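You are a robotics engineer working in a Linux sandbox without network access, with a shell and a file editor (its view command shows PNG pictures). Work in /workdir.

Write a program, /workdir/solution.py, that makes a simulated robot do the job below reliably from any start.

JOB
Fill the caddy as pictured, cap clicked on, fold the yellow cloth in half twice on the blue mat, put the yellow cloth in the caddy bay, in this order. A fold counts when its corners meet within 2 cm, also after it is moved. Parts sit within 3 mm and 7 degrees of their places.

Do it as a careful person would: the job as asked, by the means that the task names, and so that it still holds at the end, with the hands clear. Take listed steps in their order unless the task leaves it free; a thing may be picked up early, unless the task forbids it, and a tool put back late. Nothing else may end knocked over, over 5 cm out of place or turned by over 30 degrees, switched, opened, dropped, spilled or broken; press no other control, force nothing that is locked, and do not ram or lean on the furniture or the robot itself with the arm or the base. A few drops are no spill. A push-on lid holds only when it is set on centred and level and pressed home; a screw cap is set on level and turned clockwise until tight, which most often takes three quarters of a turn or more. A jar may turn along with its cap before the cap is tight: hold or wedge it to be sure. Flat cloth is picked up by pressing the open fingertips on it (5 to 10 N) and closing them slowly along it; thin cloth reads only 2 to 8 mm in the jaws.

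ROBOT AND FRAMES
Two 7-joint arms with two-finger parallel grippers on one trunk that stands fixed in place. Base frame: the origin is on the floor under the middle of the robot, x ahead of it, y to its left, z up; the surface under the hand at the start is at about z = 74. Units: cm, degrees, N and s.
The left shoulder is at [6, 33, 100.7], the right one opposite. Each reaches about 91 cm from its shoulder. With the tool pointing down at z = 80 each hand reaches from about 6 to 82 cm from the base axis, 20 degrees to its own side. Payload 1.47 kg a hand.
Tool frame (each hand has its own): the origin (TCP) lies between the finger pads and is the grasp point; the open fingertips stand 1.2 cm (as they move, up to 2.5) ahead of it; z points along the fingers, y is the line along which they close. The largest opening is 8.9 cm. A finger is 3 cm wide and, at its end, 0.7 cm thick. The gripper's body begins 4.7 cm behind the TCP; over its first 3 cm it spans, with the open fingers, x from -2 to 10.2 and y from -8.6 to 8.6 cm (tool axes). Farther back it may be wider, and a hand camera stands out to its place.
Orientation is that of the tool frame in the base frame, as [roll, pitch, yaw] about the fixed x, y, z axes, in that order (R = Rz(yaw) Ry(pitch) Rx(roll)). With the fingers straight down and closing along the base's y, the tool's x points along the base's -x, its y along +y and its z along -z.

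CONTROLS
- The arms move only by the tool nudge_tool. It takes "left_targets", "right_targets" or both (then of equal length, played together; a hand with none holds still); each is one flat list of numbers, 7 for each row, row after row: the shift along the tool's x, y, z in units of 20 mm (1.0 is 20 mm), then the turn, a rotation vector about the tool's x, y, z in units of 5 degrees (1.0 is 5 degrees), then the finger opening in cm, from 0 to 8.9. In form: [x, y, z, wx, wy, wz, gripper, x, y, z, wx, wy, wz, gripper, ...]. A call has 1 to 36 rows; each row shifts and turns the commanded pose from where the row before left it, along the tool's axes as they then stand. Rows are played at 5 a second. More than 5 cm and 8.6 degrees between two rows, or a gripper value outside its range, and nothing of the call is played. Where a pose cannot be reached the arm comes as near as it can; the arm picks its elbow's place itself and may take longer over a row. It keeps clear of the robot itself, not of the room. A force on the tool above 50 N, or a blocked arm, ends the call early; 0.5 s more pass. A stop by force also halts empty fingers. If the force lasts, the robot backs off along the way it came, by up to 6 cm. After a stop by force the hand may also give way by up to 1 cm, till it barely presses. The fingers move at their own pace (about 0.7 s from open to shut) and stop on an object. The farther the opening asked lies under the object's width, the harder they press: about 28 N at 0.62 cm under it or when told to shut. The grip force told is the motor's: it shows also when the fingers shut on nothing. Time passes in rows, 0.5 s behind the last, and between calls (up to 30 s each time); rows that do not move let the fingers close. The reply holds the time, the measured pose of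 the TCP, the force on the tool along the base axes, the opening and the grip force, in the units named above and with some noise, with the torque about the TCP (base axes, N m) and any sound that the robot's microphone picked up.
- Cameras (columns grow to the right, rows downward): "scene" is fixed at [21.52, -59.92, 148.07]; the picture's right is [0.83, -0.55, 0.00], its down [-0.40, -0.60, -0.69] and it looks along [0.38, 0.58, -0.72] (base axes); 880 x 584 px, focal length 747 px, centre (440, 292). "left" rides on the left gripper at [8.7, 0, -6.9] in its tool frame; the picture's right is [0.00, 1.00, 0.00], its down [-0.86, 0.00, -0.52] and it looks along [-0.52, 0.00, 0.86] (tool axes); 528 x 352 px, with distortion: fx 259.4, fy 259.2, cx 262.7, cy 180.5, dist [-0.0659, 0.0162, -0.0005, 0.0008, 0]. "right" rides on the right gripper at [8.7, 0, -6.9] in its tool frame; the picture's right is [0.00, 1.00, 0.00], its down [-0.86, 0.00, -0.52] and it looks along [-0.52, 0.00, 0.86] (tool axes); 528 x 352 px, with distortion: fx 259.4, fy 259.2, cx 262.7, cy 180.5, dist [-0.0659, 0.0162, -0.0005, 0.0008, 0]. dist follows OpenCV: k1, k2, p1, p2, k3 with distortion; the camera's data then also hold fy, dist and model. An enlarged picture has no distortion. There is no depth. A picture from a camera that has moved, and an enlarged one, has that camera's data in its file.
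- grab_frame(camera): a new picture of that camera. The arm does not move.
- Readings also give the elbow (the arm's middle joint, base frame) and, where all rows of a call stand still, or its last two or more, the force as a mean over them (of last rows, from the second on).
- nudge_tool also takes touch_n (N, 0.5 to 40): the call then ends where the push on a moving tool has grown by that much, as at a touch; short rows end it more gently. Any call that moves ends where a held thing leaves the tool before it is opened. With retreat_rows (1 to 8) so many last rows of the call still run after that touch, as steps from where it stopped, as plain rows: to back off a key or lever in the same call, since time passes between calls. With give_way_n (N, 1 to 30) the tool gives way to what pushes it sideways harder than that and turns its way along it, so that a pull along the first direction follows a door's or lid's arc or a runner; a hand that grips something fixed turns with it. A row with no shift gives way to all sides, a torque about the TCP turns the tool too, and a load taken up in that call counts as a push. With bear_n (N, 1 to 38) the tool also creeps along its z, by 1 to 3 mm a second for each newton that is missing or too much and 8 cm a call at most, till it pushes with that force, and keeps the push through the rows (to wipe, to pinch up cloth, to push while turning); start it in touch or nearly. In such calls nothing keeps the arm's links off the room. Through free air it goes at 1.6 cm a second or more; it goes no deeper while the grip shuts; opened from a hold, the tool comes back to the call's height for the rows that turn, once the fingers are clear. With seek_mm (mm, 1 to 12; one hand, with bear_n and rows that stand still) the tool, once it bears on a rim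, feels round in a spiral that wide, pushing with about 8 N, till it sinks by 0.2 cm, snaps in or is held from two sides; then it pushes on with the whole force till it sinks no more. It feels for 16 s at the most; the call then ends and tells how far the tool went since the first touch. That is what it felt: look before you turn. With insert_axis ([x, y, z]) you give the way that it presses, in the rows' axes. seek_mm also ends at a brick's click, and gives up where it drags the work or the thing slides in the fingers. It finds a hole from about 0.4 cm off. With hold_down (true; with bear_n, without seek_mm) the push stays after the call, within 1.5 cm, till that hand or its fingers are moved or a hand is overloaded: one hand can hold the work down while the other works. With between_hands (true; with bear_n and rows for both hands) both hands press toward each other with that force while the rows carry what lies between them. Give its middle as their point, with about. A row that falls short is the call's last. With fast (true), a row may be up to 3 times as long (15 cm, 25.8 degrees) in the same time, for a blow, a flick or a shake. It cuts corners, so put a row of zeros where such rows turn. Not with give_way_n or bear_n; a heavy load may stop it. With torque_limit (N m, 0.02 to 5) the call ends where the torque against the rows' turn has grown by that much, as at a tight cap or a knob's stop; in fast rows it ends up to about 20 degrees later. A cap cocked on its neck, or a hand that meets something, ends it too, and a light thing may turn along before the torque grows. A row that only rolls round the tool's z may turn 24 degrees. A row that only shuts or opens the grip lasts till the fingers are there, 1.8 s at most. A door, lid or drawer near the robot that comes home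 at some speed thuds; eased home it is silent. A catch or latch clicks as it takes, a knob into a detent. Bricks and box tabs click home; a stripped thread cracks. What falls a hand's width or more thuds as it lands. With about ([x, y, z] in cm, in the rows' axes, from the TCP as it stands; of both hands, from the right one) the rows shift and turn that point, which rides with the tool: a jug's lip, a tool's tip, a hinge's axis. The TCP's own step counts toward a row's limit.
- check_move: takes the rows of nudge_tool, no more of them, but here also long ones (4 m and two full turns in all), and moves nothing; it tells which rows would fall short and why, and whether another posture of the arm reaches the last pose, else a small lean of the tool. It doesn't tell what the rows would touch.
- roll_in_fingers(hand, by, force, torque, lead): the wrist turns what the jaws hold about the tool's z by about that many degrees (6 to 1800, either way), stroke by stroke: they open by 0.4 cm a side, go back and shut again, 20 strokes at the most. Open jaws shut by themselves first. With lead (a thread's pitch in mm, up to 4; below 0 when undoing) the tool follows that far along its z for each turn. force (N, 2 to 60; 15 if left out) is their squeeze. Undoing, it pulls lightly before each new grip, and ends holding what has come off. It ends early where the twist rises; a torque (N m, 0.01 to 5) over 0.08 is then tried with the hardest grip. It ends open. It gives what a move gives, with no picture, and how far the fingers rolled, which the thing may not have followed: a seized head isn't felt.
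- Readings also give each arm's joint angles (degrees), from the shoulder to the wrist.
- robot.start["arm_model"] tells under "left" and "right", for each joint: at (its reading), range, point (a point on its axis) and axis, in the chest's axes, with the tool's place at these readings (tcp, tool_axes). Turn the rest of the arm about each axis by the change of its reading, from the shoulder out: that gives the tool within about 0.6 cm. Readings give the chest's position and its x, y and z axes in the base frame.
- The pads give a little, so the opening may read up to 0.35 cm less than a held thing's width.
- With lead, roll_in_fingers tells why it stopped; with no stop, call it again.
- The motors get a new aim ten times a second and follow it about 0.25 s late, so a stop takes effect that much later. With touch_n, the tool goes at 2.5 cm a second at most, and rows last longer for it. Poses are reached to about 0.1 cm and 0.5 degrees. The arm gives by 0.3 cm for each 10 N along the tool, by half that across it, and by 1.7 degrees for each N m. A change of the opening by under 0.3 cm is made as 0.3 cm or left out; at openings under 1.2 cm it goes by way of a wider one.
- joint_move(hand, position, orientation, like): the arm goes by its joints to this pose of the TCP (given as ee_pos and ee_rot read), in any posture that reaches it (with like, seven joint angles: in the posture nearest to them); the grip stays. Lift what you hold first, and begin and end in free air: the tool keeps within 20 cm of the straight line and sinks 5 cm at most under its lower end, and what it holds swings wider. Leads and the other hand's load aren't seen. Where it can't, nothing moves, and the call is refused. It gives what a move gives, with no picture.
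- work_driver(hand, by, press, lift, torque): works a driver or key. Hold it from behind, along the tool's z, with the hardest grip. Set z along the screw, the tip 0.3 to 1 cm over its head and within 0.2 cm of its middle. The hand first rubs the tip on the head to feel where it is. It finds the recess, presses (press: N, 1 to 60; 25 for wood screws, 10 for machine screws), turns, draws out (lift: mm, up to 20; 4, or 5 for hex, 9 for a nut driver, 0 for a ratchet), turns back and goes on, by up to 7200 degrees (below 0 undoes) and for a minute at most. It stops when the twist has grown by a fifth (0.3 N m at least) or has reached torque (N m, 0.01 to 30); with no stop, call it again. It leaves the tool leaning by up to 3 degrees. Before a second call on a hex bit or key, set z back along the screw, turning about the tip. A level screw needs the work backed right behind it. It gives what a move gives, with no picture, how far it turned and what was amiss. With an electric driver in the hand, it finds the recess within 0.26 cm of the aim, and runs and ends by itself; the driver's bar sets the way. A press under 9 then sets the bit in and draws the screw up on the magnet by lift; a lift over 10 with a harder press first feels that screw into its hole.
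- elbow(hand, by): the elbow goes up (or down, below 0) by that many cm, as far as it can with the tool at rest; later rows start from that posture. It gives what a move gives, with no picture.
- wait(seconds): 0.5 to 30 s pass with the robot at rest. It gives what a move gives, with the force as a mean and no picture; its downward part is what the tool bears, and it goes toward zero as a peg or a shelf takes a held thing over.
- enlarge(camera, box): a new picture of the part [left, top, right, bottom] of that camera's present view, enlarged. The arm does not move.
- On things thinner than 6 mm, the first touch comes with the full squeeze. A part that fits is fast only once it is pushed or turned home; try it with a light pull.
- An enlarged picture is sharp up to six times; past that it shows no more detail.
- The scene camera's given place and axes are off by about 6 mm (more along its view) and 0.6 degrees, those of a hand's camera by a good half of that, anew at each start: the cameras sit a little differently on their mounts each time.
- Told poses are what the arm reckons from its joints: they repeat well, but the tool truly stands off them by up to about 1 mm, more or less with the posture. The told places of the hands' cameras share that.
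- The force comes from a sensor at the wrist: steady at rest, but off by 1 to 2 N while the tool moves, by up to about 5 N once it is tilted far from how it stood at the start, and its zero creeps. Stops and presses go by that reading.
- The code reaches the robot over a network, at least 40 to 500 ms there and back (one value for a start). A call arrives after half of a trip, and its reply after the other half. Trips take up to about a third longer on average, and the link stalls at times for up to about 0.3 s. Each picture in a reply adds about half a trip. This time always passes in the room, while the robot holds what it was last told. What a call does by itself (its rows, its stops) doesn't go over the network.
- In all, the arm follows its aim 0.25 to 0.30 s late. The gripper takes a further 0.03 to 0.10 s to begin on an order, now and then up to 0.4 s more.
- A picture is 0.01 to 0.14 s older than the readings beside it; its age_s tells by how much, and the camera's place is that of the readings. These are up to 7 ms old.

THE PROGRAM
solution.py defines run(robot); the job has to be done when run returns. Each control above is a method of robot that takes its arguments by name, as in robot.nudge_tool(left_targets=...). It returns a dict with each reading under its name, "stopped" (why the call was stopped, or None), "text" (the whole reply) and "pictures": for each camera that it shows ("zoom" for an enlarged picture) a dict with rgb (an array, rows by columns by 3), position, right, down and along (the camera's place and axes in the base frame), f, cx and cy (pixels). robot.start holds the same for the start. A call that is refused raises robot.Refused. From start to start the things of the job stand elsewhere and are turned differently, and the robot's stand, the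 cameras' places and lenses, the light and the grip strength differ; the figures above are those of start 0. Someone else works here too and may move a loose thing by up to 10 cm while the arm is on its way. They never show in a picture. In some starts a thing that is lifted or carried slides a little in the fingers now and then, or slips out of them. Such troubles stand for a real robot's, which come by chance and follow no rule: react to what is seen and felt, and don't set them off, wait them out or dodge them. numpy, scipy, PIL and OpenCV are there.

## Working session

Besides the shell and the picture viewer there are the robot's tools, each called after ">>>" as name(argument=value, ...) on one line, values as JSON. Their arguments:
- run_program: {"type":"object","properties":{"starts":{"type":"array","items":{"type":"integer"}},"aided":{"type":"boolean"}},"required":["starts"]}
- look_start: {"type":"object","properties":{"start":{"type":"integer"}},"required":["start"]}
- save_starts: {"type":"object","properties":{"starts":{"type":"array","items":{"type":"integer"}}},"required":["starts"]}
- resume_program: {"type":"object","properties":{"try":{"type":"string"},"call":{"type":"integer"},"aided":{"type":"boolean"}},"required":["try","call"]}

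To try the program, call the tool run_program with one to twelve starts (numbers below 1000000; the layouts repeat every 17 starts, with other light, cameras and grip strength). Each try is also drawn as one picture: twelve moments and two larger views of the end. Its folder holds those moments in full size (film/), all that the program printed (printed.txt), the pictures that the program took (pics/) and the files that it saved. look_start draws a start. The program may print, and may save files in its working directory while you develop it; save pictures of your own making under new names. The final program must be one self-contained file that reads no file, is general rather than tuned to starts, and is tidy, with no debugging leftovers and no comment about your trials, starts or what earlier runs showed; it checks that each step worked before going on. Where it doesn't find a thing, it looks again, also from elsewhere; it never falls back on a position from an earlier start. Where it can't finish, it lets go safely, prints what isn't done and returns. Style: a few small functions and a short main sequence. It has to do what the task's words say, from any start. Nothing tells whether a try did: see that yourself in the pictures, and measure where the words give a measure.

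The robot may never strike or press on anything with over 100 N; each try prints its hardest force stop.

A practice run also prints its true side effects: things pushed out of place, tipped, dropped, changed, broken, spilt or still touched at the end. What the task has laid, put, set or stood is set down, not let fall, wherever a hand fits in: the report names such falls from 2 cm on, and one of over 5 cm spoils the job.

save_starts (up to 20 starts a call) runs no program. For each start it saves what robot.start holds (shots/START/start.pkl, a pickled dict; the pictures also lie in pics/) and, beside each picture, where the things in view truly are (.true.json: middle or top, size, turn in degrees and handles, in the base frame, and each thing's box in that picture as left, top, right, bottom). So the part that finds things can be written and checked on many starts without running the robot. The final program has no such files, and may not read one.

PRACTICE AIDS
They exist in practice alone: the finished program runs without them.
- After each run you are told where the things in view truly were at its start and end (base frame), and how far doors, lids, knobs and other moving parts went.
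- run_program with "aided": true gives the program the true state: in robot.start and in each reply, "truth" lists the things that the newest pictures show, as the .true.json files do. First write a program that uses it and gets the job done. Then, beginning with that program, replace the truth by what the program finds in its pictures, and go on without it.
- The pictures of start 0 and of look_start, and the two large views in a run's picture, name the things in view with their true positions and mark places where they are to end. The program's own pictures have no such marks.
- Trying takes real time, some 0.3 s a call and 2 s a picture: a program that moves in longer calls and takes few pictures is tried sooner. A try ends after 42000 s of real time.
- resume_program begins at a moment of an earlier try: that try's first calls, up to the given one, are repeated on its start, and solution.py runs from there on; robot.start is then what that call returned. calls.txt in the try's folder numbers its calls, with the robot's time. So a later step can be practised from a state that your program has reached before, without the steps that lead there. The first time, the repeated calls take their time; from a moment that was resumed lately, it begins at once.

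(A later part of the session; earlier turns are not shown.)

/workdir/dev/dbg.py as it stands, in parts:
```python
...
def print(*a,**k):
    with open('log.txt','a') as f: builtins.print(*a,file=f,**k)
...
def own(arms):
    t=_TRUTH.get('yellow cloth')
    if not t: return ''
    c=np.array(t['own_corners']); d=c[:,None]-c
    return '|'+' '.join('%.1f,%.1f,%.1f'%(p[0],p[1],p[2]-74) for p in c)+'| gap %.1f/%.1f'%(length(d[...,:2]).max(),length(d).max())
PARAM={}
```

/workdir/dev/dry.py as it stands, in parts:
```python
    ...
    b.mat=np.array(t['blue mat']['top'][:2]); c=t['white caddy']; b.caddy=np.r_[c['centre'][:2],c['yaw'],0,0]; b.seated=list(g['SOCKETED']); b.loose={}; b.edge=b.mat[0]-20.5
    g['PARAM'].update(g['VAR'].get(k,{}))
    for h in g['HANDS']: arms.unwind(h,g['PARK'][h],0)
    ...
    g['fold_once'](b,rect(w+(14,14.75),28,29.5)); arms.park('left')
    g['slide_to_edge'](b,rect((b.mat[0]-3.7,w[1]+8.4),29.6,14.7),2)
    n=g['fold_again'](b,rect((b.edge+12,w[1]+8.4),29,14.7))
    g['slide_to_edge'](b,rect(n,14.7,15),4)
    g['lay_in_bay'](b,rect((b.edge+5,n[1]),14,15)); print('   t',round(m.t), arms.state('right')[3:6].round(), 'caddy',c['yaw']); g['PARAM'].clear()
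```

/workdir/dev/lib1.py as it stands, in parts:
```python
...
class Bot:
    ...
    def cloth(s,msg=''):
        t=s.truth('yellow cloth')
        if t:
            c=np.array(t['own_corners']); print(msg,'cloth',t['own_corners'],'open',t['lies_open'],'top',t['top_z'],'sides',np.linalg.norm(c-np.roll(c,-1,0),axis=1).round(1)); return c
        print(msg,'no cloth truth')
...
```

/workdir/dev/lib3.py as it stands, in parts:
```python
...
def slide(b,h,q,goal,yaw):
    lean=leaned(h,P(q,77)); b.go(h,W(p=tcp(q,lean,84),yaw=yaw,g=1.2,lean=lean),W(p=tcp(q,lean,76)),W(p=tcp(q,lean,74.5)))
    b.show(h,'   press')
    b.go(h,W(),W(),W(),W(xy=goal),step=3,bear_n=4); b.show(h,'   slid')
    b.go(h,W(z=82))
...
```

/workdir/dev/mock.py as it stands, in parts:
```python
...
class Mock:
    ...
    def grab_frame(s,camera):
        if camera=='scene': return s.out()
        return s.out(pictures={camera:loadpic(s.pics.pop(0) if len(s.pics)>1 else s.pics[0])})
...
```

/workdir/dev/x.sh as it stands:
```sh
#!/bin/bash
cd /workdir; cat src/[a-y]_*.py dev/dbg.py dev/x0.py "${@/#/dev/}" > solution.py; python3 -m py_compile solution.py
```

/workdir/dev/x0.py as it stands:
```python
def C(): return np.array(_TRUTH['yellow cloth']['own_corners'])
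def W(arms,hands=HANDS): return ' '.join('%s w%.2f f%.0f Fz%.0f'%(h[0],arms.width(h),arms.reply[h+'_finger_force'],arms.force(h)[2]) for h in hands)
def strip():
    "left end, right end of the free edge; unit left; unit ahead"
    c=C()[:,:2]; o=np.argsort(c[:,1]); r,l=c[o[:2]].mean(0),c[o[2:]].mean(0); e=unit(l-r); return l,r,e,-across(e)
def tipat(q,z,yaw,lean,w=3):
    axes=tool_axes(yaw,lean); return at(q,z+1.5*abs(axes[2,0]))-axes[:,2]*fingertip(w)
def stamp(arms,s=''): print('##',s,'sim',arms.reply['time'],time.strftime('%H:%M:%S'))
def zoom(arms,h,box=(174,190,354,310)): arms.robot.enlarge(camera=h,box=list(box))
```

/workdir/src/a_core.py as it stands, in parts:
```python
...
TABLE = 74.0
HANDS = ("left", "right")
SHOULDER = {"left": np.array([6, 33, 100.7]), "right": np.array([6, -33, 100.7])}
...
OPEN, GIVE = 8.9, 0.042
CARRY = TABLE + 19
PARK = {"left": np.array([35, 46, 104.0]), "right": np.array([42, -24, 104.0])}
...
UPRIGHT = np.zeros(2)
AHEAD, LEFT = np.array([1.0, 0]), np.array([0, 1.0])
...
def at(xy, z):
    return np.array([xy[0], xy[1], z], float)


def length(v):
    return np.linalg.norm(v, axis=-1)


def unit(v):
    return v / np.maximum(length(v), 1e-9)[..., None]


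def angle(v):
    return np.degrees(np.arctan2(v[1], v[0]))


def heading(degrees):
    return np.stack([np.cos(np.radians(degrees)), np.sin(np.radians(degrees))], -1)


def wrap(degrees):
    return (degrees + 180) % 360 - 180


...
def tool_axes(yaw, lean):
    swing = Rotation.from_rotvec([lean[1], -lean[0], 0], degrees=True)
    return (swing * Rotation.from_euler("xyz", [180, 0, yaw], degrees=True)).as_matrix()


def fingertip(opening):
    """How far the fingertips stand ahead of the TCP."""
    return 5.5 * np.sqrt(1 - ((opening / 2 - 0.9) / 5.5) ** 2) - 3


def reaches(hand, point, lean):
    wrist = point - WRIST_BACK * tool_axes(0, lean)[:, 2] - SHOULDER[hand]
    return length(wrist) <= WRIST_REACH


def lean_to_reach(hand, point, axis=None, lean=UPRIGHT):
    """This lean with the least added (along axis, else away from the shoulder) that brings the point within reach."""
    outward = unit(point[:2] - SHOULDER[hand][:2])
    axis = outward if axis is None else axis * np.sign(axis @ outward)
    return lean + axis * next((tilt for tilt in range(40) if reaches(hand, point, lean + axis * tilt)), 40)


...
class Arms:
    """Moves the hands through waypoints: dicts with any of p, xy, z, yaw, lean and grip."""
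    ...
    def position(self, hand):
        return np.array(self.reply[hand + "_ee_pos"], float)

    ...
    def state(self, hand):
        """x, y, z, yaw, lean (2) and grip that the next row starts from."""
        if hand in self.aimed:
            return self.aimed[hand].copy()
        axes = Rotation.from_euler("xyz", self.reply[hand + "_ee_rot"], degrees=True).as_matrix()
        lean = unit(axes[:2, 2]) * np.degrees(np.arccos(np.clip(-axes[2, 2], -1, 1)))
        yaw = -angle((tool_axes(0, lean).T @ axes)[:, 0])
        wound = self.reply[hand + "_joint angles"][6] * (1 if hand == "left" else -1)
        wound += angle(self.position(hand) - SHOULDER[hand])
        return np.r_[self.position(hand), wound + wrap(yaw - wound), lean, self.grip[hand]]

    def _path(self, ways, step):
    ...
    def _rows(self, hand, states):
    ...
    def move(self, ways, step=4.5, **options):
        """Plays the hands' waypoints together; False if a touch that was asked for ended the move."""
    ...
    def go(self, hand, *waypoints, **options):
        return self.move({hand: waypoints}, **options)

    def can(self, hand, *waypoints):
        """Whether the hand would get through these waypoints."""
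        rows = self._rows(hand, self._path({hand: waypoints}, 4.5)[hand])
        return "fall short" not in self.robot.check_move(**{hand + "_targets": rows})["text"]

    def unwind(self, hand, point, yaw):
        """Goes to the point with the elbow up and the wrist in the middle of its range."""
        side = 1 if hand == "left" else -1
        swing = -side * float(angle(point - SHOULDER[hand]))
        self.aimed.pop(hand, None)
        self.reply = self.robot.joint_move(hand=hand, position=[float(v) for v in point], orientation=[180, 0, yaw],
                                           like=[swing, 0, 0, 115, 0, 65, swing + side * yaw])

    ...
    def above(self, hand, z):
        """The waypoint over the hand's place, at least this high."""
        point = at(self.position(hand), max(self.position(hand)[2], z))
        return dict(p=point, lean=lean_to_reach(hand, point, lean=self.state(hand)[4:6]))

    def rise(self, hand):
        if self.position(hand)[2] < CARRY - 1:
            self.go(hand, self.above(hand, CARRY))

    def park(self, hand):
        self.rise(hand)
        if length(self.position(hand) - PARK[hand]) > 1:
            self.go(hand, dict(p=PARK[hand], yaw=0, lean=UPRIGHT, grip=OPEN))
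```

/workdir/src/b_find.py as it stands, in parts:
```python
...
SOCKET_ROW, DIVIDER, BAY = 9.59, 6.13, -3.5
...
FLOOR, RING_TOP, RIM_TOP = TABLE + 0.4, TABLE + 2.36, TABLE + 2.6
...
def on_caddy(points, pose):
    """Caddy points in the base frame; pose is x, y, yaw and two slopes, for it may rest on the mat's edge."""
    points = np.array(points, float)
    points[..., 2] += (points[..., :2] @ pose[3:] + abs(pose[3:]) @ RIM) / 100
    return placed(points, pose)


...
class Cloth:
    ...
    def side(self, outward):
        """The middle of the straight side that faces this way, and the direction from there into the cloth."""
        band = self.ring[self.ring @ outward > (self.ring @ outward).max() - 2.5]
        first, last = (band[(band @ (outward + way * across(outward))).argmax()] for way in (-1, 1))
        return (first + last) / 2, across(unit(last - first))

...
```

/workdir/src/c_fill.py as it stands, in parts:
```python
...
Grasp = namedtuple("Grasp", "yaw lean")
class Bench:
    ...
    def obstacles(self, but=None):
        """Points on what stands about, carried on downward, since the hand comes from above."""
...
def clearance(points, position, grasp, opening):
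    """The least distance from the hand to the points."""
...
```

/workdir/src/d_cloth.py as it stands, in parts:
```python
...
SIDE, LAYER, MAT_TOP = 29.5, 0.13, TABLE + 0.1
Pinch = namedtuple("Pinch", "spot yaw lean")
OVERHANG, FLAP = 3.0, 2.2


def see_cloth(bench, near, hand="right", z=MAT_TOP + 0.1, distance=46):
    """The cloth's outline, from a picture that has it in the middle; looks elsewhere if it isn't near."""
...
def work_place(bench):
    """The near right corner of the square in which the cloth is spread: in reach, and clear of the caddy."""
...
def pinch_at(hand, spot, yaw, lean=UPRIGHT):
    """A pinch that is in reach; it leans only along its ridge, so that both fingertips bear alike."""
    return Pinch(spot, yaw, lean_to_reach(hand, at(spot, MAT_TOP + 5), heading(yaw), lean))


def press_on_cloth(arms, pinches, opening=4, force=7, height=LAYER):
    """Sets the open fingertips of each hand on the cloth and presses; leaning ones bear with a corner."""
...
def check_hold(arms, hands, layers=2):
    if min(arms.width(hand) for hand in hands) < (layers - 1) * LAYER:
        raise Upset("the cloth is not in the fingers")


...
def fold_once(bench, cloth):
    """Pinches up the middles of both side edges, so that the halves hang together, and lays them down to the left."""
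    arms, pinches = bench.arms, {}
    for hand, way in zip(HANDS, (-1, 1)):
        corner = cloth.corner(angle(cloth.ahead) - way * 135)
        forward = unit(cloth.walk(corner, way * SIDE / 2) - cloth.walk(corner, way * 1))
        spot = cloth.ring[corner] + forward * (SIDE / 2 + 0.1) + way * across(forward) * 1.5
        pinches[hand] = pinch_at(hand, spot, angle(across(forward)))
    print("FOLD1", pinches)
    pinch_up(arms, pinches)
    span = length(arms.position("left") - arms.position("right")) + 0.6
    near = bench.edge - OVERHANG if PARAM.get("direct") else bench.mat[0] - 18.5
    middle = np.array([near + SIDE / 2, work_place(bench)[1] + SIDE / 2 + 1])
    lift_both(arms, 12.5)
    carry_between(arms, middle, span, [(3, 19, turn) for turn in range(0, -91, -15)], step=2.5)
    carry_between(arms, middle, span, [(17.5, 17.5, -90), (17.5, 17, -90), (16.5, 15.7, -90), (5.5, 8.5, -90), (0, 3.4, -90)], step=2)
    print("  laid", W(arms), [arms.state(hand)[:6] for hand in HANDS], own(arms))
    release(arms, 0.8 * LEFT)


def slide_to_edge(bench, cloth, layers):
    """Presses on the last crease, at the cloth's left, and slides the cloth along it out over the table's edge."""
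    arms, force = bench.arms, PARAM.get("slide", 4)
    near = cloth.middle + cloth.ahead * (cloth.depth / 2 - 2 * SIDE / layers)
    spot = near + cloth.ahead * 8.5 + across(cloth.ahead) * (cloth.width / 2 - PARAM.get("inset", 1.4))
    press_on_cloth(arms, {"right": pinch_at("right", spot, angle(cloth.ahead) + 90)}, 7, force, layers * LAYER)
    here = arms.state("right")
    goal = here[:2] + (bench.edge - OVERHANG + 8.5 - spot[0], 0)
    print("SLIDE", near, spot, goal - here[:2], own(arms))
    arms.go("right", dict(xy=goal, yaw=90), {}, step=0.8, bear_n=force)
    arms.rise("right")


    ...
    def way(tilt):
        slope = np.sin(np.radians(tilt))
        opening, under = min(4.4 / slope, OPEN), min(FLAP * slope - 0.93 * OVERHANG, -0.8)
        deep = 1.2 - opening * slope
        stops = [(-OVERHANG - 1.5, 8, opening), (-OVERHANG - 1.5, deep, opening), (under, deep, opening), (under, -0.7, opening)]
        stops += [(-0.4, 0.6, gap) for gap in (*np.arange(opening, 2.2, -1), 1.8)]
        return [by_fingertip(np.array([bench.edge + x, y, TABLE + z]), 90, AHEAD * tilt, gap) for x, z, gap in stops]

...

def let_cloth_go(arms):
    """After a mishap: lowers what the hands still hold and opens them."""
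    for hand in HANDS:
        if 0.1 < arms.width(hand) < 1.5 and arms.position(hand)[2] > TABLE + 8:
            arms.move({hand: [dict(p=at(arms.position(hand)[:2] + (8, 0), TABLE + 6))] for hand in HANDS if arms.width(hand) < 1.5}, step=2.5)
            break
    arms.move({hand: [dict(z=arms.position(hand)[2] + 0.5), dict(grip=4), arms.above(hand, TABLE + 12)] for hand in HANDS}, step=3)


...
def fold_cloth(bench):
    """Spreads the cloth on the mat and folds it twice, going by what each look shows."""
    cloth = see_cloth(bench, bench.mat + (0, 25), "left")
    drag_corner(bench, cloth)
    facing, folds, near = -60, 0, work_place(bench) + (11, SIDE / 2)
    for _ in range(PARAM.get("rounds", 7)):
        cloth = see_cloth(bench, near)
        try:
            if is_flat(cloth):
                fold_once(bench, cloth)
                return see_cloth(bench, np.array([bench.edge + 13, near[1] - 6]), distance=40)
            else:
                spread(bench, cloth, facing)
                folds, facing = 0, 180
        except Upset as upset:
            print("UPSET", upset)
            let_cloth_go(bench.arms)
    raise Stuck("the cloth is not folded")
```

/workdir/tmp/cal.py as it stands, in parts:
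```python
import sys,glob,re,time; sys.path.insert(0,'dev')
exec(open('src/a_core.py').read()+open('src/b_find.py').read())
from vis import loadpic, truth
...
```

```bash
cd /workdir; python3 - <<'E'
s=open('src/a_core.py').read()
s=s.replace('''def fingertip(opening):''','''def attitude(axes):
    """The yaw and lean of these tool axes."""
    lean = unit(axes[:2, 2]) * np.degrees(np.arccos(np.clip(-axes[2, 2], -1, 1)))
    return -angle((tool_axes(0, lean).T @ axes)[:, 0]), lean


def fingertip(opening):''')
s=s.replace('''        axes = Rotation.from_euler("xyz", self.reply[hand + "_ee_rot"], degrees=True).as_matrix()
        lean = unit(axes[:2, 2]) * np.degrees(np.arccos(np.clip(-axes[2, 2], -1, 1)))
        yaw = -angle((tool_axes(0, lean).T @ axes)[:, 0])
''','''        yaw, lean = attitude(Rotation.from_euler("xyz", self.reply[hand + "_ee_rot"], degrees=True).as_matrix())
''')
a=s.index('    def can('); b=s.index('    def unwind(')
s=s[:a]+'''    def can(self, ways):
        """Whether the hands would get through these waypoints."""
        rows = {hand + "_targets": self._rows(hand, states) for hand, states in self._path(ways, 4.5).items()}
        return "fall short" not in self.robot.check_move(**rows)["text"]

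'''+s[b:]
open('src/a_core.py','w').write(s)

s=open('src/d_cloth.py').read()
a=s.index('def slide_to_edge'); b=s.index('def let_cloth_go')
s=s[:a]+'''def slide(arms, cloth, layers, *stops):
    """Presses on the folded cloth and slides it through stops: where its middle goes and how far it has turned."""
    force = PARAM.get("slide", 4)
    press_on_cloth(arms, {"left": pinch_at("left", cloth.middle, angle(cloth.ahead) + 90)}, 6.5, force, layers * LAYER)
    offset = arms.state("left")[:2] - cloth.middle
    print("SLIDE", cloth.middle, stops, arms.state("left")[:6], own(arms))
    arms.go("left", *[dict(xy=middle + offset, yaw=90 + turn) for middle, turn in stops], {}, step=1, bear_n=force)
    arms.rise("left")


def slide_to_edge(bench, cloth, layers, y):
    """Slides the cloth till its near end hangs out over the table's edge."""
    near = cloth.side(-AHEAD)[0]
    slide(bench.arms, cloth, layers, (np.array([bench.edge - OVERHANG - 0.3 + length(cloth.middle - near), y]), 0))


def by_fingertip(point, yaw, splay, tilt, opening=0):
    """The waypoint that brings the lower fingertip to this point; the hand leans by splay to the left, then by tilt ahead."""
    axes = tool_axes(0, AHEAD * tilt) @ tool_axes(0, UPRIGHT).T @ tool_axes(yaw, LEFT * splay)
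    upward = axes[:, 1] * np.sign(axes[2, 1])
    yaw, lean = attitude(axes)
    return dict(p=point + upward * opening / 2 - axes[:, 2] * fingertip(opening), yaw=yaw, lean=lean, grip=opening)


def under_edge(edge, grip, tilt):
    """Waypoints that bring one finger down in front of the table and up under the cloth that hangs over its edge."""
    sine, cosine = heading(tilt)[::-1]
    opening = min(4.3 / sine, OPEN)
    deep = 1.1 - opening * sine
    under = min(min(2.2, (-1.2 - deep) / cosine) * sine - 1.9, -0.55)
    stops = [(-4, 9, opening), (-4, deep, opening), (under, deep, opening), (under, -0.7, opening)]
    stops += [(-0.4, 0.6, gap) for gap in np.linspace(opening, 1.8, 6)]
    return [by_fingertip(np.array([edge + x, grip.y, TABLE + z]), grip.yaw, grip.splay, tilt, gap) for x, z, gap in stops]


def take_at_edge(bench, grips, layers):
    """Grips all layers of the cloth where it hangs over the table's edge, with the hands as flat as the robot's body allows."""
    arms = bench.arms
    for hand, grip in grips.items():
        arms.rise(hand)
        arms.go(hand, by_fingertip(np.array([bench.edge + 3, grip.y - grip.splay / 3, CARRY - 2]), grip.yaw, grip.splay, 10, 6))
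    for tilt in range(45, 19, -5):
        ways = {hand: under_edge(bench.edge, grip, tilt) for hand, grip in grips.items()}
        if arms.can(ways):
            break
    print("EDGE", grips, tilt, own(arms))
    arms.move({hand: way[:2] for hand, way in ways.items()}, step=3)
    if PARAM.get("zoom"): arms.robot.grab_frame(camera="right")
    arms.move({hand: [*way[2:], {}] for hand, way in ways.items()}, step=0.8)
    print("  under", [arms.force(hand) for hand in grips], own(arms))
    if PARAM.get("zoom"): arms.robot.grab_frame(camera="right")
    arms.move({hand: [dict(grip=0)] for hand in grips})
    print("  gripped", W(arms, grips), own(arms))
    arms.move({hand: [dict(p=arms.position(hand) + (2, 0, 3)), {}] for hand in grips}, step=1.5)
    print("  freed", W(arms, grips), own(arms))
    if PARAM.get("zoom"): arms.robot.grab_frame(camera="right")
    if not PARAM.get("lax"): check_hold(arms, grips, layers)


def slip_out(arms, hands, outward):
    """Opens the hands and draws their outer fingers out from under the cloth's edge."""
    arms.move({hand: [dict(p=arms.position(hand) + at(outward * 0.7, 0.25) * gap, grip=gap) for gap in (1.3, 1.8, 2.3)] + [{}]
               for hand in hands}, step=0.6)
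    arms.move({hand: [arms.above(hand, TABLE + 12)] for hand in hands}, step=2.5)


def end_grips(y):
    """Both hands back to back at the two corners of the strip's end."""
    half = SIDE / 4 - PARAM.get("corner", 1.7)
    return {"left": Grip(y + half, 90, -SPLAY), "right": Grip(y - half, -90, SPLAY)}


def over_strip(grips, x, z, tilt):
    """The waypoints with the fingertips at this x and height, tilted at least so far ahead and in reach."""
    for tilt in range(tilt, 41):
        ways = {hand: by_fingertip(np.array([x, grip.y, TABLE + z]), grip.yaw, grip.splay, tilt) for hand, grip in grips.items()}
        if all(reaches(hand, way["p"], way["lean"]) for hand, way in ways.items()):
            break
    return ways


def strip_line(bench):
    """The y along which the strip lies for the second fold: as far right as leaves the right hand room."""
    points = bench.obstacles()
    points = points[points[:, 1] < bench.mat[1]]
    points = points[points[:, 0] < bench.mat[0] + 19]
    for y in np.arange(work_place(bench)[1] + SIDE / 4 + 1, bench.mat[1] + 12.5, 0.5):
        ways = [over_strip(end_grips(y), bench.edge + x, z, tilt)["right"] for x, z, tilt in (*FOLD_PATH, (28, 1.5, -20))]
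        if min(clearance(points, way["p"], Grasp(way["yaw"], way["lean"]), 2) for way in ways) > 1.2:
            break
    return y


def fold_again(bench, cloth):
    """Slides the strip's near end out over the table's edge, takes it by both corners and lays it on the far end."""
    arms, y = bench.arms, strip_line(bench)
    slide_to_edge(bench, cloth, 2, y)
    if PARAM.get("zoom"): see_cloth(bench, np.array([bench.edge + 12, y]))
    grips = end_grips(y)
    take_at_edge(bench, grips, 2)
    path = [over_strip(grips, bench.edge + x, z, tilt) for x, z, tilt in FOLD_PATH]
    arms.move({hand: [ways[hand] for ways in path] + [{}] for hand in HANDS}, step=1.5)
    print("  placed", W(arms), [arms.state(hand)[:6] for hand in HANDS], own(arms))
    if PARAM.get("zoom"): arms.robot.grab_frame(camera="right")
    slip_out(arms, HANDS, AHEAD)
    return np.array([bench.edge + 20, y])


def hang_at(point, yaw, inward, tilt=0):
    """The waypoint for the right hand's shut fingertips; they lean at least so far inward."""
    axis = inward if inward @ unit(point[:2] - SHOULDER["right"][:2]) > 0.5 else None
    lean = lean_to_reach("right", point + (0, 0, 2.4), axis, inward * tilt)
    return dict(p=point - tool_axes(yaw, lean)[:, 2] * fingertip(0), yaw=yaw, lean=lean)


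def turn_open_side(bench, cloth):
    """Turns the twice folded cloth on the mat so that its open side faces the robot."""
    middle = np.array([bench.edge + 12, max(work_place(bench)[1] + 10, 6)])
    slide(bench.arms, cloth, 4, (middle, 0), (middle, -90))
    return middle


def lay_in_bay(bench, cloth):
    """Takes the twice folded cloth by its open near side, close to its corners, and draws it down into the bay."""
    arms, hanging, setback = bench.arms, SIDE / 2 - FLAP, PARAM.get("setback", 2.5)
    slide_to_edge(bench, cloth, 4, cloth.middle[1])
    y = cloth.middle[1] - setback
    arms.park("left")
    if PARAM.get("zoom"): see_cloth(bench, np.array([bench.edge + 9, y]), distance=34)
    take_at_edge(bench, {"right": Grip(y, 90, 0)}, 4)
    arms.go("right", *[hang_at(np.array([bench.edge + x, y, TABLE + z]), 90, AHEAD, tilt)
                       for x, z, tilt in ((4, 7, 25), (6, 12, 10), (7, hanging + 15, 0))], step=2)
    print("  hanging", W(arms, ["right"]), own(arms))
    bay = on_caddy([0, BAY, FLOOR], bench.caddy)
    outward = angle(bay - SHOULDER["right"])
    facing = min(bench.caddy[2] + np.array([0, 90, 180]), key=lambda facing: abs(wrap(facing - outward)))
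    facing = outward + wrap(facing - outward)
    yaw = min((facing - 90, facing + 90), key=lambda yaw: abs(yaw - outward - 20) + 60 * np.cos(np.radians(yaw - bench.caddy[2] - 90)))
    inward = heading(facing)

    def point(along, z):
        return bay + at(inward * along - heading(yaw) * setback, z)

    arms.go("right", hang_at(point(5.5, hanging + 14), yaw, inward), hang_at(point(5.5, hanging + 3), yaw, inward), {}, {}, step=3)
    print("  over", W(arms, ["right"]), arms.state("right")[:6], own(arms))
    if PARAM.get("zoom"): arms.robot.grab_frame(camera="right"); arms.robot.grab_frame(camera="scene")
    arms.go("right", hang_at(point(6.5, hanging + 0.5), yaw, inward), hang_at(point(7 - 0.75 * hanging, 0.6 * hanging), yaw, inward, 12),
            hang_at(point(7.4 - hanging, 1.4), yaw, inward, 22), step=1.5)
    print("  laid", W(arms, ["right"]), arms.state("right")[:6], own(arms))
    slip_out(arms, ["right"], -inward)


'''+s[b:]
s=s.replace("OVERHANG, FLAP = 3.0, 2.2\n",'''Grip = namedtuple("Grip", "y yaw splay")
OVERHANG, FLAP, SPLAY = 2.4, 1.7, 11
# The second fold: how far from the table's edge and how high the fingertips go, and their tilt.
FOLD_PATH = ((6, 6.5, 20), (12, 10.5, 0), (19, 6.5, -15), (SIDE - OVERHANG - FLAP, 1.2, -20))
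''')
s=s.replace("(SIDE / 2 + 0.1) + way","(SIDE / 2 - 0.45) + way")
s=s.replace('''    near = bench.edge - OVERHANG if PARAM.get("direct") else bench.mat[0] - 18.5
    middle = np.array([near + SIDE / 2, work_place(bench)[1] + SIDE / 2 + 1])
''','''    middle = np.array([bench.edge + 1.8 + SIDE / 2, work_place(bench)[1] + SIDE / 2 + 1])
''')
s=s.replace("np.array([bench.edge + 13, near[1] - 6]), distance=40)","np.array([bench.edge + 17.5, near[1] - 6]))")
open('src/d_cloth.py','w').write(s)
E
cat > dev/x2.py <<'E'
def run(robot):
    global SPLAY
    arms=Arms(robot)
    for hand in HANDS: arms.unwind(hand,PARK[hand],0)
    def why(ways):
        rows = {hand + "_targets": arms._rows(hand, states) for hand, states in arms._path(ways, 4.5).items()}
        t=robot.check_move(**rows)['text']; return 'ok' if 'fall short' not in t else 'arm' if 'other arm' in t else 'body' if 'body' in t else t[:200]
    for xe,y in ((24.7,4.4),(29.7,16),(34.7,22),(39.7,0),(39.7,26),(49.7,7)):
        for hand in HANDS: arms.unwind(hand,PARK[hand],0)
        for SPLAY in (15,12,9,6):
            grips=end_grips(y)
            for hand, grip in grips.items():
                arms.go(hand, by_fingertip(np.array([xe + 3, grip.y - np.sign(grip.splay)*5, CARRY - 2]), grip.yaw, grip.splay, 10, 6))
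            out=[(tilt,why({hand: under_edge(xe, grip, tilt) for hand, grip in grips.items()})) for tilt in (45,35,25,20)]
            path = [over_strip(grips, xe + x, z, tilt) for x, z, tilt in FOLD_PATH]
            print(xe,y,SPLAY,out,'fold',why({hand: [ways[hand] for ways in path] for hand in HANDS}),path[-1]['right']['lean'])
E
dev/x.sh x2.py; sed -i "s/g\['slide_to_edge'\](b,rect((b.mat\[0\]-3.7,w\[1\]+8.4),29.6,14.7),2)/print('  line',round(g['strip_line'](b),1),'y0',w[1].round(1),'left mat edge',b.mat[1]+20.5)/; s/n=g\['fold_again'\](b,rect((b.edge+12,w\[1\]+8.4),29,14.7))/n=g['fold_again'](b,rect((b.edge+16.5,w[1]+8.4),29.6,14.7)); arms.park('right')/; s/g\['slide_to_edge'\](b,rect(n,14.7,15),4)/n=g['turn_open_side'](b,rect(n,14.7,15))/; s/rect((b.edge+5,n\[1\]),14,15)/rect(n,14.7,15)/; s/g\['PARAM'\].update(g\['VAR'\].get(k,{}))//" dev/dry.py; python3 dev/dry.py 2>&1 | tail -70
```

```text
  line 4.4 y0 -4.0 left mat edge 34.0
   REACH right [62.2 -1.8 77.9] 69.5
   REACH right [62.5 -1.8 78. ] 69.9
   REACH right [62.5 -1.8 78. ] 69.9
   t 118 [-0. -0. 22.] caddy 90.0
layout 8
  line 7.7 y0 -0.7 left mat edge 24.0
   REACH right [75.7  1.5 77.9] 69.6
   REACH right [76.   1.5 78.1] 69.9
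   REACH right [76.   1.5 78.1] 69.9
   t 119 [98. 22.  3.] caddy -172.0
layout 9
  line 15.7 y0 7.3 left mat edge 34.0
   REACH right [57.4  9.5 78.1] 69.6
   REACH right [57.4  9.5 78.1] 69.6
   t 117 [86. 22. -2.] caddy 176.0
layout 10
  line 15.9 y0 1.0 left mat edge 39.0
   REACH right [62.   9.7 78.1] 69.8
   REACH right [62.   9.7 78.1] 69.8
   t 118 [90. 22. -0.] caddy -90.0
layout 11
   REACH left [79.8 -0.7 92.4] 69.8
   REACH left [79.8 -2.5 92.2] 70.3
   REACH left [79.8 -4.3 92.1] 70.9
   REACH left [79.8 -6.1 91.9] 71.5
   REACH left [79.8 -7.9 91.7] 72.2
   REACH left [79.8 -9.8 91.5] 72.9
   REACH left [79.8 -9.8 91. ] 72.9
   REACH left [79.8 -8.8 89.7] 72.1
   REACH left [79.8 -7.2 88.7] 71.5
   REACH left [79.8 -5.6 87.6] 70.9
   REACH left [79.8 -4.  86.6] 70.3
   REACH left [79.8 -2.5 85.6] 69.7
  line 0.4 y0 -8.0 left mat edge 24.0
   REACH left [76.3  6.5 78.1] 69.7
   REACH left [76.3  6.5 78.1] 69.7
   REACH right [75.9 -5.8 78. ] 69.6
   REACH right [76.3 -5.8 78.1] 70.0
   REACH right [76.3 -5.8 78.1] 70.0
   REACH right [76.3 -5.8 80.1] 69.5
   t 120 [90. 22.  0.] caddy -90.0
layout 12
  line 17.9 y0 4.0 left mat edge 29.0
   t 121 [-104.   21.   -5.] caddy -14.0
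layout 13
  line 7.8 y0 -0.6 left mat edge 29.0
   REACH right [66.9  1.6 78.1] 69.8
   REACH right [66.9  1.6 78.1] 69.8
   t 118 [95. 22.  2.] caddy -175.0
layout 14
   REACH left [79.8 -2.1 91.9] 69.7
   REACH left [79.8 -3.9 91.7] 70.2
   REACH left [79.8 -5.8 91.5] 70.7
   REACH left [79.8 -5.8 91. ] 70.6
   REACH left [79.8 -4.8 89.7] 69.9
   REACH left [79.8 -3.2 88.7] 69.5
  line 6.9 y0 -4.0 left mat edge 34.0
   REACH right [75.7  0.7 77.9] 69.6
   REACH right [76.1  0.7 78.1] 69.9
   REACH right [76.1  0.7 78.1] 69.9
   t 119 [90. 22. -0.] caddy -90.0
layout 15
  line 15.4 y0 2.5 left mat edge 34.0
   REACH right [66.5  9.3 78.1] 69.5
   REACH right [66.5  9.3 78.1] 69.5
   t 120 [-77.  21.   5.] caddy 13.0
layout 16
  line 26.2 y0 11.8 left mat edge 39.0
   t 122 [-91.  22.  -0.] caddy -1.0
```

>>> run_program(starts=[11], aided=true)

```text
start 11: the program ran to its end; ended at 169 s after 182 calls; force stops 0; side effects: none; picture: runs/037_start11/film.png
truly, at the start (base frame, cm): white caddy middle [74.7, -28.3, 75.3], turned -90.0 degrees; screen spray middle [62.8, -43.4, 79.3], turned -25.0 degrees; dust brush middle [56.2, -32.0, 78.4], turned -90.0 degrees; swab tube middle [53.4, -27.6, 78.0], turned 25.0 degrees; cleaning putty pot middle [55.0, -21.2, 76.1], turned -150.0 degrees; spray cap middle [55.0, -37.2, 75.4], turned -67.0 degrees; yellow cloth middle [73.0, 25.7, 75.7], its own corners [[73.8, 33.2, 74.1], [68.7, 26.3, 74.1], [68.9, 14.8, 74.2], [82.0, 29.2, 74.1]], 26% lying open; blue mat top [70.2, 3.5, 74.1], turned -90.0 degrees; caddy bay top [71.2, -28.3, 74.4], turned -90.0 degrees; white charging lead middle [62.6, -51.5, 74.2]; wide white plug middle [74.0, -48.8, 74.4], turned -90.0 degrees; marker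 pen middle [34.0, 53.6, 86.9], turned 5.0 degrees; slim white plug middle [74.0, -54.2, 74.4], turned -90.0 degrees
truly, at the end (base frame, cm): white caddy middle [74.7, -28.3, 75.3], turned -90.0 degrees; screen spray middle [62.8, -43.4, 79.3], turned -25.0 degrees; dust brush middle [56.2, -32.0, 78.4], turned -90.0 degrees; swab tube middle [53.4, -27.6, 78.0], turned 25.0 degrees; cleaning putty pot middle [55.0, -21.2, 76.1], turned -150.0 degrees; spray cap middle [55.0, -37.2, 75.4], turned -67.0 degrees; yellow cloth middle [73.0, 25.7, 75.7], its own corners [[73.8, 33.2, 74.1], [68.7, 26.3, 74.1], [68.9, 14.8, 74.2], [82.0, 29.2, 74.1]], 26% lying open; blue mat top [70.2, 3.5, 74.1], turned -90.0 degrees; caddy bay top [71.2, -28.3, 74.4], turned -90.0 degrees; marker pen middle [34.0, 53.6, 86.9], turned 5.0 degrees
```

```bash
cd /workdir; cat runs/037_start11/log.txt | cut -c1-220
```

```text
24.7 4.4 15 [(45, 'body'), (35, 'body'), (25, 'body'), (20, 'body')] fold ok [-19.53  15.3 ]
24.7 4.4 12 [(45, 'body'), (35, 'body'), (25, 'body'), (20, 'body')] fold ok [-19.7   12.24]
24.7 4.4 9 [(45, 'body'), (35, 'body'), (25, 'body'), (20, 'body')] fold ok [-19.83   9.18]
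24.7 4.4 6 [(45, 'body'), (35, 'body'), (25, 'body'), (20, 'body')] fold ok [-19.93   6.12]
29.7 16 15 [(45, 'body'), (35, 'left hand would fall short: row 3, 4, 5, 6, 7 (row 3: joint 4 at its end (1 is at the shoulder); short by 1.5 cm and 3.0 degrees; no clear posture reaches the last pose from here; it does 
29.7 16 12 [(45, 'body'), (35, 'left hand would fall short: row 3, 4, 5, 6, 7 (row 3: joint 4 at its end (1 is at the shoulder); short by 1.5 cm and 3.0 degrees; no clear posture reaches the last pose from here; it does 
29.7 16 9 [(45, 'body'), (35, 'left hand would fall short: row 3, 4, 5, 6, 7 (row 3: joint 4 at its end (1 is at the shoulder); short by 1.4 cm and 3.0 degrees; no clear posture reaches the last pose from here; it does w
29.7 16 6 [(45, 'body'), (35, 'left hand would fall short: row 3, 4, 5, 6, 7 (row 3: joint 4 at its end (1 is at the shoulder); short by 0.7 cm and 2.0 degrees; no clear posture reaches the last pose from here; it does w
34.7 22 15 [(45, 'body'), (35, 'left hand would fall short: row 4, 5, 6, 7 (row 4: joint 4 at its end (1 is at the shoulder); short by 1.8 cm and 4.0 degrees; another posture of the arm reaches the last pose)'), (25, 'ok
34.7 22 12 [(45, 'body'), (35, 'body'), (25, 'ok'), (20, 'ok')] fold ok [ 3.94 12.01]
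34.7 22 9 [(45, 'body'), (35, 'left hand would fall short: row 4, 5, 6, 7 (row 4: joint 4 at its end (1 is at the shoulder); short by 1.9 cm and 4.0 degrees; another posture of the arm reaches the last pose)'), (25, 'ok'
34.7 22 6 [(45, 'body'), (35, 'left hand would fall short: row 4, 5, 6, 7 (row 4: joint 4 at its end (1 is at the shoulder); short by 1.8 cm and 4.0 degrees; no clear posture reaches the last pose from here; it does with
39.7 0 15 [(45, 'ok'), (35, 'ok'), (25, 'ok'), (20, 'ok')] fold ok [-13.68  15.15]
39.7 0 12 [(45, 'ok'), (35, 'ok'), (25, 'ok'), (20, 'ok')] fold ok [-12.81  12.1 ]
39.7 0 9 [(45, 'ok'), (35, 'ok'), (25, 'ok'), (20, 'ok')] fold ok [-10.91   9.06]
39.7 0 6 [(45, 'arm'), (35, 'ok'), (25, 'ok'), (20, 'ok')] fold ok [-9.96  6.03]
39.7 26 15 [(45, 'body'), (35, 'ok'), (25, 'ok'), (20, 'ok')] fold ok [20.51 15.33]
39.7 26 12 [(45, 'ok'), (35, 'ok'), (25, 'ok'), (20, 'ok')] fold ok [22.66 12.32]
39.7 26 9 [(45, 'ok'), (35, 'ok'), (25, 'ok'), (20, 'ok')] fold ok [26.77  9.34]
39.7 26 6 [(45, 'ok'), (35, 'ok'), (25, 'ok'), (20, 'ok')] fold ok [29.89  6.28]
49.7 7 15 [(45, 'ok'), (35, 'ok'), (25, 'ok'), (20, 'ok')] fold ok [14.65 15.17]
49.7 7 12 [(45, 'ok'), (35, 'ok'), (25, 'ok'), (20, 'ok')] fold ok [15.76 12.16]
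49.7 7 9 [(45, 'ok'), (35, 'ok'), (25, 'ok'), (20, 'ok')] fold ok [16.86  9.13]
49.7 7 6 [(45, 'ok'), (35, 'ok'), (25, 'ok'), (20, 'ok')] fold ok [18.93  6.11]
```

```bash
cd /workdir; cat > dev/x2.py <<'E'
def run(robot):
    global SPLAY
    arms=Arms(robot)
    def why(ways):
        rows = {hand + "_targets": arms._rows(hand, states) for hand, states in arms._path(ways, 4.5).items()}
        t=robot.check_move(**rows)['text']
        import re
        return 'ok' if 'fall short' not in t else ' & '.join('%s r%s %s %s'%(m[0][0],m[1].replace(', ',','),m[2][-12:],m[3]) for m in re.findall(r'(\w+) hand would fall short: row ([\d, ]+) \(row \d+: (.*?); short by (\S+)',t))
    for xe,y in ((24.7,0.4),(24.7,4.4),(24.7,8),(29.7,12.7),(29.7,15.7),(34.7,22)):
        for hand in HANDS: arms.unwind(hand,PARK[hand],0)
        for SPLAY in (8,16):
            grips=end_grips(y)
            for hand, grip in grips.items():
                arms.go(hand, by_fingertip(np.array([xe + 3, grip.y - np.sign(grip.splay)*5, CARRY - 2]), grip.yaw, grip.splay, 10, 6))
            print(xe,y,SPLAY,[(tilt,why({hand: under_edge(xe, grip, tilt) for hand, grip in grips.items()})) for tilt in (30,25,22,19,16)])
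            if xe<25 and y==4.4 and SPLAY==8: print(arms.reply['left_elbow'],arms.reply['right_elbow'],arms.reply['left_joint angles'],arms.reply['right_joint angles']); robot.grab_frame(camera='scene')
E
dev/x.sh x2.py
```

```text
(no output)
```

>>> run_program(starts=[11], aided=true)

```text
start 11: the program ran to its end; ended at 118 s after 97 calls; force stops 0; side effects: none; picture: runs/038_start11/film.png
truly, at the start (base frame, cm): white caddy middle [74.7, -28.3, 75.3], turned -90.0 degrees; screen spray middle [62.8, -43.4, 79.3], turned -25.0 degrees; dust brush middle [56.2, -32.0, 78.4], turned -90.0 degrees; swab tube middle [53.4, -27.6, 78.0], turned 25.0 degrees; cleaning putty pot middle [55.0, -21.2, 76.1], turned -150.0 degrees; spray cap middle [55.0, -37.2, 75.4], turned -67.0 degrees; yellow cloth middle [73.0, 25.7, 75.7], its own corners [[73.8, 33.2, 74.1], [68.7, 26.3, 74.1], [68.9, 14.8, 74.2], [82.0, 29.2, 74.1]], 26% lying open; blue mat top [70.2, 3.5, 74.1], turned -90.0 degrees; caddy bay top [71.2, -28.3, 74.4], turned -90.0 degrees; white charging lead middle [62.6, -51.5, 74.2]; wide white plug middle [74.0, -48.8, 74.4], turned -90.0 degrees; marker pen middle [34.0, 53.6, 86.9], turned 5.0 degrees; slim white plug middle [74.0, -54.2, 74.4], turned -90.0 degrees
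truly, at the end (base frame, cm): white caddy middle [74.7, -28.3, 75.3], turned -90.0 degrees; screen spray middle [62.8, -43.4, 79.3], turned -25.0 degrees; dust brush middle [56.2, -32.0, 78.4], turned -90.0 degrees; swab tube middle [53.4, -27.6, 78.0], turned 25.0 degrees; cleaning putty pot middle [55.0, -21.2, 76.1], turned -150.0 degrees; spray cap middle [55.0, -37.2, 75.4], turned -67.0 degrees; yellow cloth middle [73.0, 25.7, 75.7], its own corners [[73.8, 33.2, 74.1], [68.7, 26.3, 74.1], [68.9, 14.8, 74.2], [82.0, 29.2, 74.1]], 26% lying open; blue mat top [70.2, 3.5, 74.1], turned -90.0 degrees; caddy bay top [71.2, -28.3, 74.4], turned -90.0 degrees; marker pen middle [34.0, 53.6, 86.9], turned 5.0 degrees; ink pad middle [15.0, 58.6, 86.8], turned 0.0 degrees; desk fan middle [32.1, 74.1, 105.9], turned -10.0 degrees
truly, parts that move: desk fan speed dial turns from 0 (shut) to 120 (open) degrees: 0 at the start, 0 to 0 on the way, 0 at the end
```

```bash
cd /workdir; cat runs/038_start11/log.txt | cut -c1-320
```

```text
24.7 0.4 8 [(30, "l r4,5,6 robot's body 1.8 & r r4,5,6 robot's body 1.0"), (25, "l r5,6 robot's body 2.9 & r r5,6 robot's body 2.8"), (22, "l r5,6 robot's body 1.2 & r r5,6 robot's body 1.2"), (19, "l r6 robot's body 3.4 & r r6 robot's body 3.4"), (16, "l r6 robot's body 2.3")]
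24.7 0.4 16 [(30, "l r4,5,6 robot's body 3.1 & r r4,5,6 robot's body 3.1"), (25, "l r4,5,6 robot's body 0.6 & r r4,5,6 robot's body 1.0"), (22, "l r5,6 robot's body 2.5 & r r5,6 robot's body 3.6"), (19, "l r5,6 robot's body 1.2 & r r5,6 robot's body 2.4"), (16, 'ok')]
24.7 4.4 8 [(30, "l r4,5,6 robot's body 2.0"), (25, "l r5,6 robot's body 2.9"), (22, "l r5,6 robot's body 1.2"), (19, "l r6 robot's body 3.6"), (16, "l r6 robot's body 2.3")]
[-16.3, 21.71, 116.78] [-7.99, -32.39, 127.0] [-18.1, -64.0, 46.5, 158.6, 50.4, 70.0, 84.4] [10.6, -35.5, 36.7, 152.1, 26.2, 47.4, 117.4]
24.7 4.4 16 [(30, "l r3,4,5,6 he shoulder) 2.2 & r r4,5,6 robot's body 2.0"), (25, "l r3,4,5,6 he shoulder) 0.5 & r r5,6 robot's body 3.9"), (22, "l r4,5,6 he shoulder) 1.3 & r r5,6 robot's body 3.7"), (19, "l r5,6 robot's body 1.1"), (16, "l r6 robot's body 2.9")]
24.7 8 8 [(30, 'l r3,4,5,6 he shoulder) 2.1'), (25, 'l r3,4,5,6 he shoulder) 0.4'), (22, 'l r4,5,6 he shoulder) 2.1'), (19, "l r6 robot's body 3.3"), (16, "l r6 robot's body 2.0")]
24.7 8 16 [(30, "l r3,4,5,6 he shoulder) 3.4 & r r6 robot's body 0.4"), (25, 'l r3,4,5,6 he shoulder) 2.1'), (22, 'l r3,4,5,6 he shoulder) 1.2'), (19, "l r3,4,5,6 robot's body 1.5"), (16, "l r3,5,6 robot's body 0.8")]
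29.7 12.7 8 [(30, 'l r3,4,5,6 he shoulder) 1.1'), (25, "l r4,6 robot's body 3.9"), (22, 'l r5,6 he shoulder) 2.0'), (19, "l r6 robot's body 3.1"), (16, 'ok')]
29.7 12.7 16 [(30, 'l r3,4,5,6 he shoulder) 3.5'), (25, "l r3 robot's body 2.5"), (22, "l r3 robot's body 1.5"), (19, "l r3 robot's body 0.6"), (16, 'ok')]
29.7 15.7 8 [(30, 'l r3,4,5,6 he shoulder) 2.3'), (25, 'l r3,4,5,6 he shoulder) 0.9'), (22, "l r4,5,6 robot's body 1.9"), (19, 'ok'), (16, 'ok')]
29.7 15.7 16 [(30, 'l r3,4,5,6 he shoulder) 3.2'), (25, 'l r3,4,5,6 he shoulder) 2.0'), (22, 'l r3,4,5,6 he shoulder) 0.9'), (19, "l r3 robot's body 0.9"), (16, "l r4 robot's body 2.9")]
34.7 22 8 [(30, "l r3,4,5,6 robot's body 2.4"), (25, 'ok'), (22, 'ok'), (19, 'ok'), (16, 'ok')]
34.7 22 16 [(30, "l r3,4,5,6 robot's body 2.3"), (25, 'ok'), (22, 'ok'), (19, 'ok'), (16, 'ok')]
```

```bash
cd /workdir; python3 - <<'E'
s=open('dev/x2.py').read()
a=s.index('    for xe,y in')
s=s[:a]+'''    for xe,y in ((24.7,4.4),(29.7,12.7),(29.7,15.7),(34.7,22)):
        for sl,sr in ((8,8),(0,16),(-5,21)):
            for hand in HANDS: arms.unwind(hand,PARK[hand],0)
            grips={"left": Grip(y + 5.7, 90, -sl), "right": Grip(y - 5.7, -90, sr)}
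            for hand, grip in grips.items():
                try: arms.unwind(hand,np.array([xe+1,y+(11 if hand=='left' else -11),98]),grip.yaw)
                except robot.Refused as e: print('refused',hand,str(e)[:100])
            print('  ',arms.reply['left_elbow'],arms.reply['right_elbow'])
            print(xe,y,sl,sr,[(tilt,why({hand: under_edge(xe, grip, tilt) for hand, grip in grips.items()})) for tilt in (35,30,26,23,20)])
'''
open('dev/x2.py','w').write(s)
E
dev/x.sh x2.py
```

```text
(no output)
```

>>> run_program(starts=[11], aided=true)

```text
start 11: the program ran to its end; ended at 200 s after 108 calls; force stops 0; side effects: none; picture: runs/039_start11/film.png
truly, at the start (base frame, cm): white caddy middle [74.7, -28.3, 75.3], turned -90.0 degrees; screen spray middle [62.8, -43.4, 79.3], turned -25.0 degrees; dust brush middle [56.2, -32.0, 78.4], turned -90.0 degrees; swab tube middle [53.4, -27.6, 78.0], turned 25.0 degrees; cleaning putty pot middle [55.0, -21.2, 76.1], turned -150.0 degrees; spray cap middle [55.0, -37.2, 75.4], turned -67.0 degrees; yellow cloth middle [73.0, 25.7, 75.7], its own corners [[73.8, 33.2, 74.1], [68.7, 26.3, 74.1], [68.9, 14.8, 74.2], [82.0, 29.2, 74.1]], 26% lying open; blue mat top [70.2, 3.5, 74.1], turned -90.0 degrees; caddy bay top [71.2, -28.3, 74.4], turned -90.0 degrees; white charging lead middle [62.6, -51.5, 74.2]; wide white plug middle [74.0, -48.8, 74.4], turned -90.0 degrees; marker pen middle [34.0, 53.6, 86.9], turned 5.0 degrees; slim white plug middle [74.0, -54.2, 74.4], turned -90.0 degrees
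truly, at the end (base frame, cm): white caddy middle [74.7, -28.3, 75.3], turned -90.0 degrees; screen spray middle [62.8, -43.4, 79.3], turned -25.0 degrees; dust brush middle [56.2, -32.0, 78.4], turned -90.0 degrees; swab tube middle [53.4, -27.6, 78.0], turned 25.0 degrees; cleaning putty pot middle [55.0, -21.2, 76.1], turned -150.0 degrees; spray cap middle [55.0, -37.2, 75.4], turned -67.0 degrees; yellow cloth middle [73.0, 25.7, 75.7], its own corners [[73.8, 33.2, 74.1], [68.7, 26.3, 74.1], [68.9, 14.8, 74.2], [82.0, 29.2, 74.1]], 26% lying open; blue mat top [70.2, 3.5, 74.1], turned -90.0 degrees; caddy bay top [71.2, -28.3, 74.4], turned -90.0 degrees; marker pen middle [34.0, 53.6, 86.9], turned 5.0 degrees; ink pad middle [15.0, 58.6, 86.8], turned 0.0 degrees; desk fan middle [32.1, 74.1, 105.9], turned -10.0 degrees
```

```bash
cd /workdir; cat runs/039_start11/log.txt | cut -c1-320
```

```text
   [-6.48, 43.5, 125.6] [-1.0, -39.19, 129.0]
24.7 4.4 8 8 [(35, "l r5,6,7,8 he shoulder) 0.4 & r r8 robot's body 1.2"), (30, "l r5,6,7 robot's body 2.0 & r r7 robot's body 0.6"), (26, "l r6,7 robot's body 3.9"), (23, "l r6,7 robot's body 1.9"), (20, "l r5,6 robot's body 2.1")]
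   [-6.4, 43.39, 125.69] [-0.89, -39.09, 129.02]
24.7 4.4 0 16 [(35, "l r5,6,7,8 robot's body 0.8 & r r5,6,7,8 robot's body 0.5"), (30, "l r6,7,8 robot's body 1.9 & r r6,7,8 robot's body 2.0"), (26, "l r6,7 robot's body 3.7 & r r5,6,7 robot's body 0.9"), (23, "l r6,7 robot's body 1.9 & r r6,7 robot's body 2.8"), (20, "l r7 robot's body 3.5")]
   [-6.52, 43.41, 125.61] [-0.99, -39.21, 129.01]
24.7 4.4 -5 21 [(35, "l r7,8,9 robot's body 2.8 & r r6,7,8,9 robot's body 1.2"), (30, "l r7,8 robot's body 3.9 & r r6,7,8 robot's body 4.1"), (26, "l r7,8 robot's body 1.7 & r r6,7,8 robot's body 2.5"), (23, "l r7 robot's body 3.4"), (20, "l r7 robot's body 1.7")]
   [-9.37, 38.01, 125.71] [6.0, -31.99, 130.5]
29.7 12.7 8 8 [(35, 'l r5,6,7,8 he shoulder) 2.3'), (30, 'l r4,5,6,7 he shoulder) 0.9'), (26, "l r5,6,7 robot's body 1.8"), (23, 'ok'), (20, 'ok')]
   [-9.39, 38.11, 125.6] [6.09, -32.09, 130.48]
29.7 12.7 0 16 [(35, 'l r5,6,7,8 he shoulder) 1.2'), (30, 'l r6,7,8 he shoulder) 2.1'), (26, "l r6,7 robot's body 1.4"), (23, "l r7 robot's body 3.8"), (20, "l r7 robot's body 2.3")]
   [-9.29, 38.09, 125.7] [5.89, -31.9, 130.38]
29.7 12.7 -5 21 [(35, 'l r7,8,9 he shoulder) 4.1'), (30, "l r7,8 robot's body 3.0"), (26, "l r7,8 robot's body 1.6"), (23, "l r7 robot's body 3.6"), (20, "l r7 robot's body 2.4")]
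   [-10.71, 36.71, 124.99] [7.61, -30.2, 130.29]
29.7 15.7 8 8 [(35, 'l r4,5,6,7,8 he shoulder) 0.6'), (30, 'l r4,5,6,7 he shoulder) 2.0'), (26, 'l r4,5,6,7 he shoulder) 1.0'), (23, 'l r5,6,7 he shoulder) 2.9'), (20, 'ok')]
   [-10.8, 36.6, 125.02] [7.51, -30.19, 130.31]
29.7 15.7 0 16 [(35, 'l r5,6,7,8 he shoulder) 2.1'), (30, 'l r5,6,7,8 he shoulder) 0.5'), (26, "l r5,6,7 robot's body 1.7"), (23, "l r7,8,14,15 robot's body 3.8"), (20, 'ok')]
   [-10.8, 36.59, 125.01] [7.49, -30.21, 130.3]
29.7 15.7 -5 21 [(35, 'l r6,7,8,9 he shoulder) 1.5'), (30, 'l r6,7,8 he shoulder) 3.1'), (26, "l r7,8 robot's body 0.9"), (23, "l r7 robot's body 3.4"), (20, "l r7 robot's body 2.0")]
   [-6.59, 32.7, 127.71] [11.29, -23.49, 128.41]
34.7 22 8 8 [(35, "l r4,5,6,7,8 robot's body 0.9"), (30, 'l r4,5,6,7 he shoulder) 0.7'), (26, 'ok'), (23, 'ok'), (20, 'ok')]
   [-6.6, 32.7, 127.59] [11.2, -23.3, 128.41]
34.7 22 0 16 [(35, 'l r5,6,7,8 he shoulder) 1.7'), (30, 'ok'), (26, 'ok'), (23, 'ok'), (20, 'ok')]
   [-6.69, 32.6, 127.6] [11.4, -23.71, 128.4]
34.7 22 -5 21 [(35, 'l r6,7,8,9 he shoulder) 1.1'), (30, 'ok'), (26, 'ok'), (23, 'ok'), (20, 'ok')]
```

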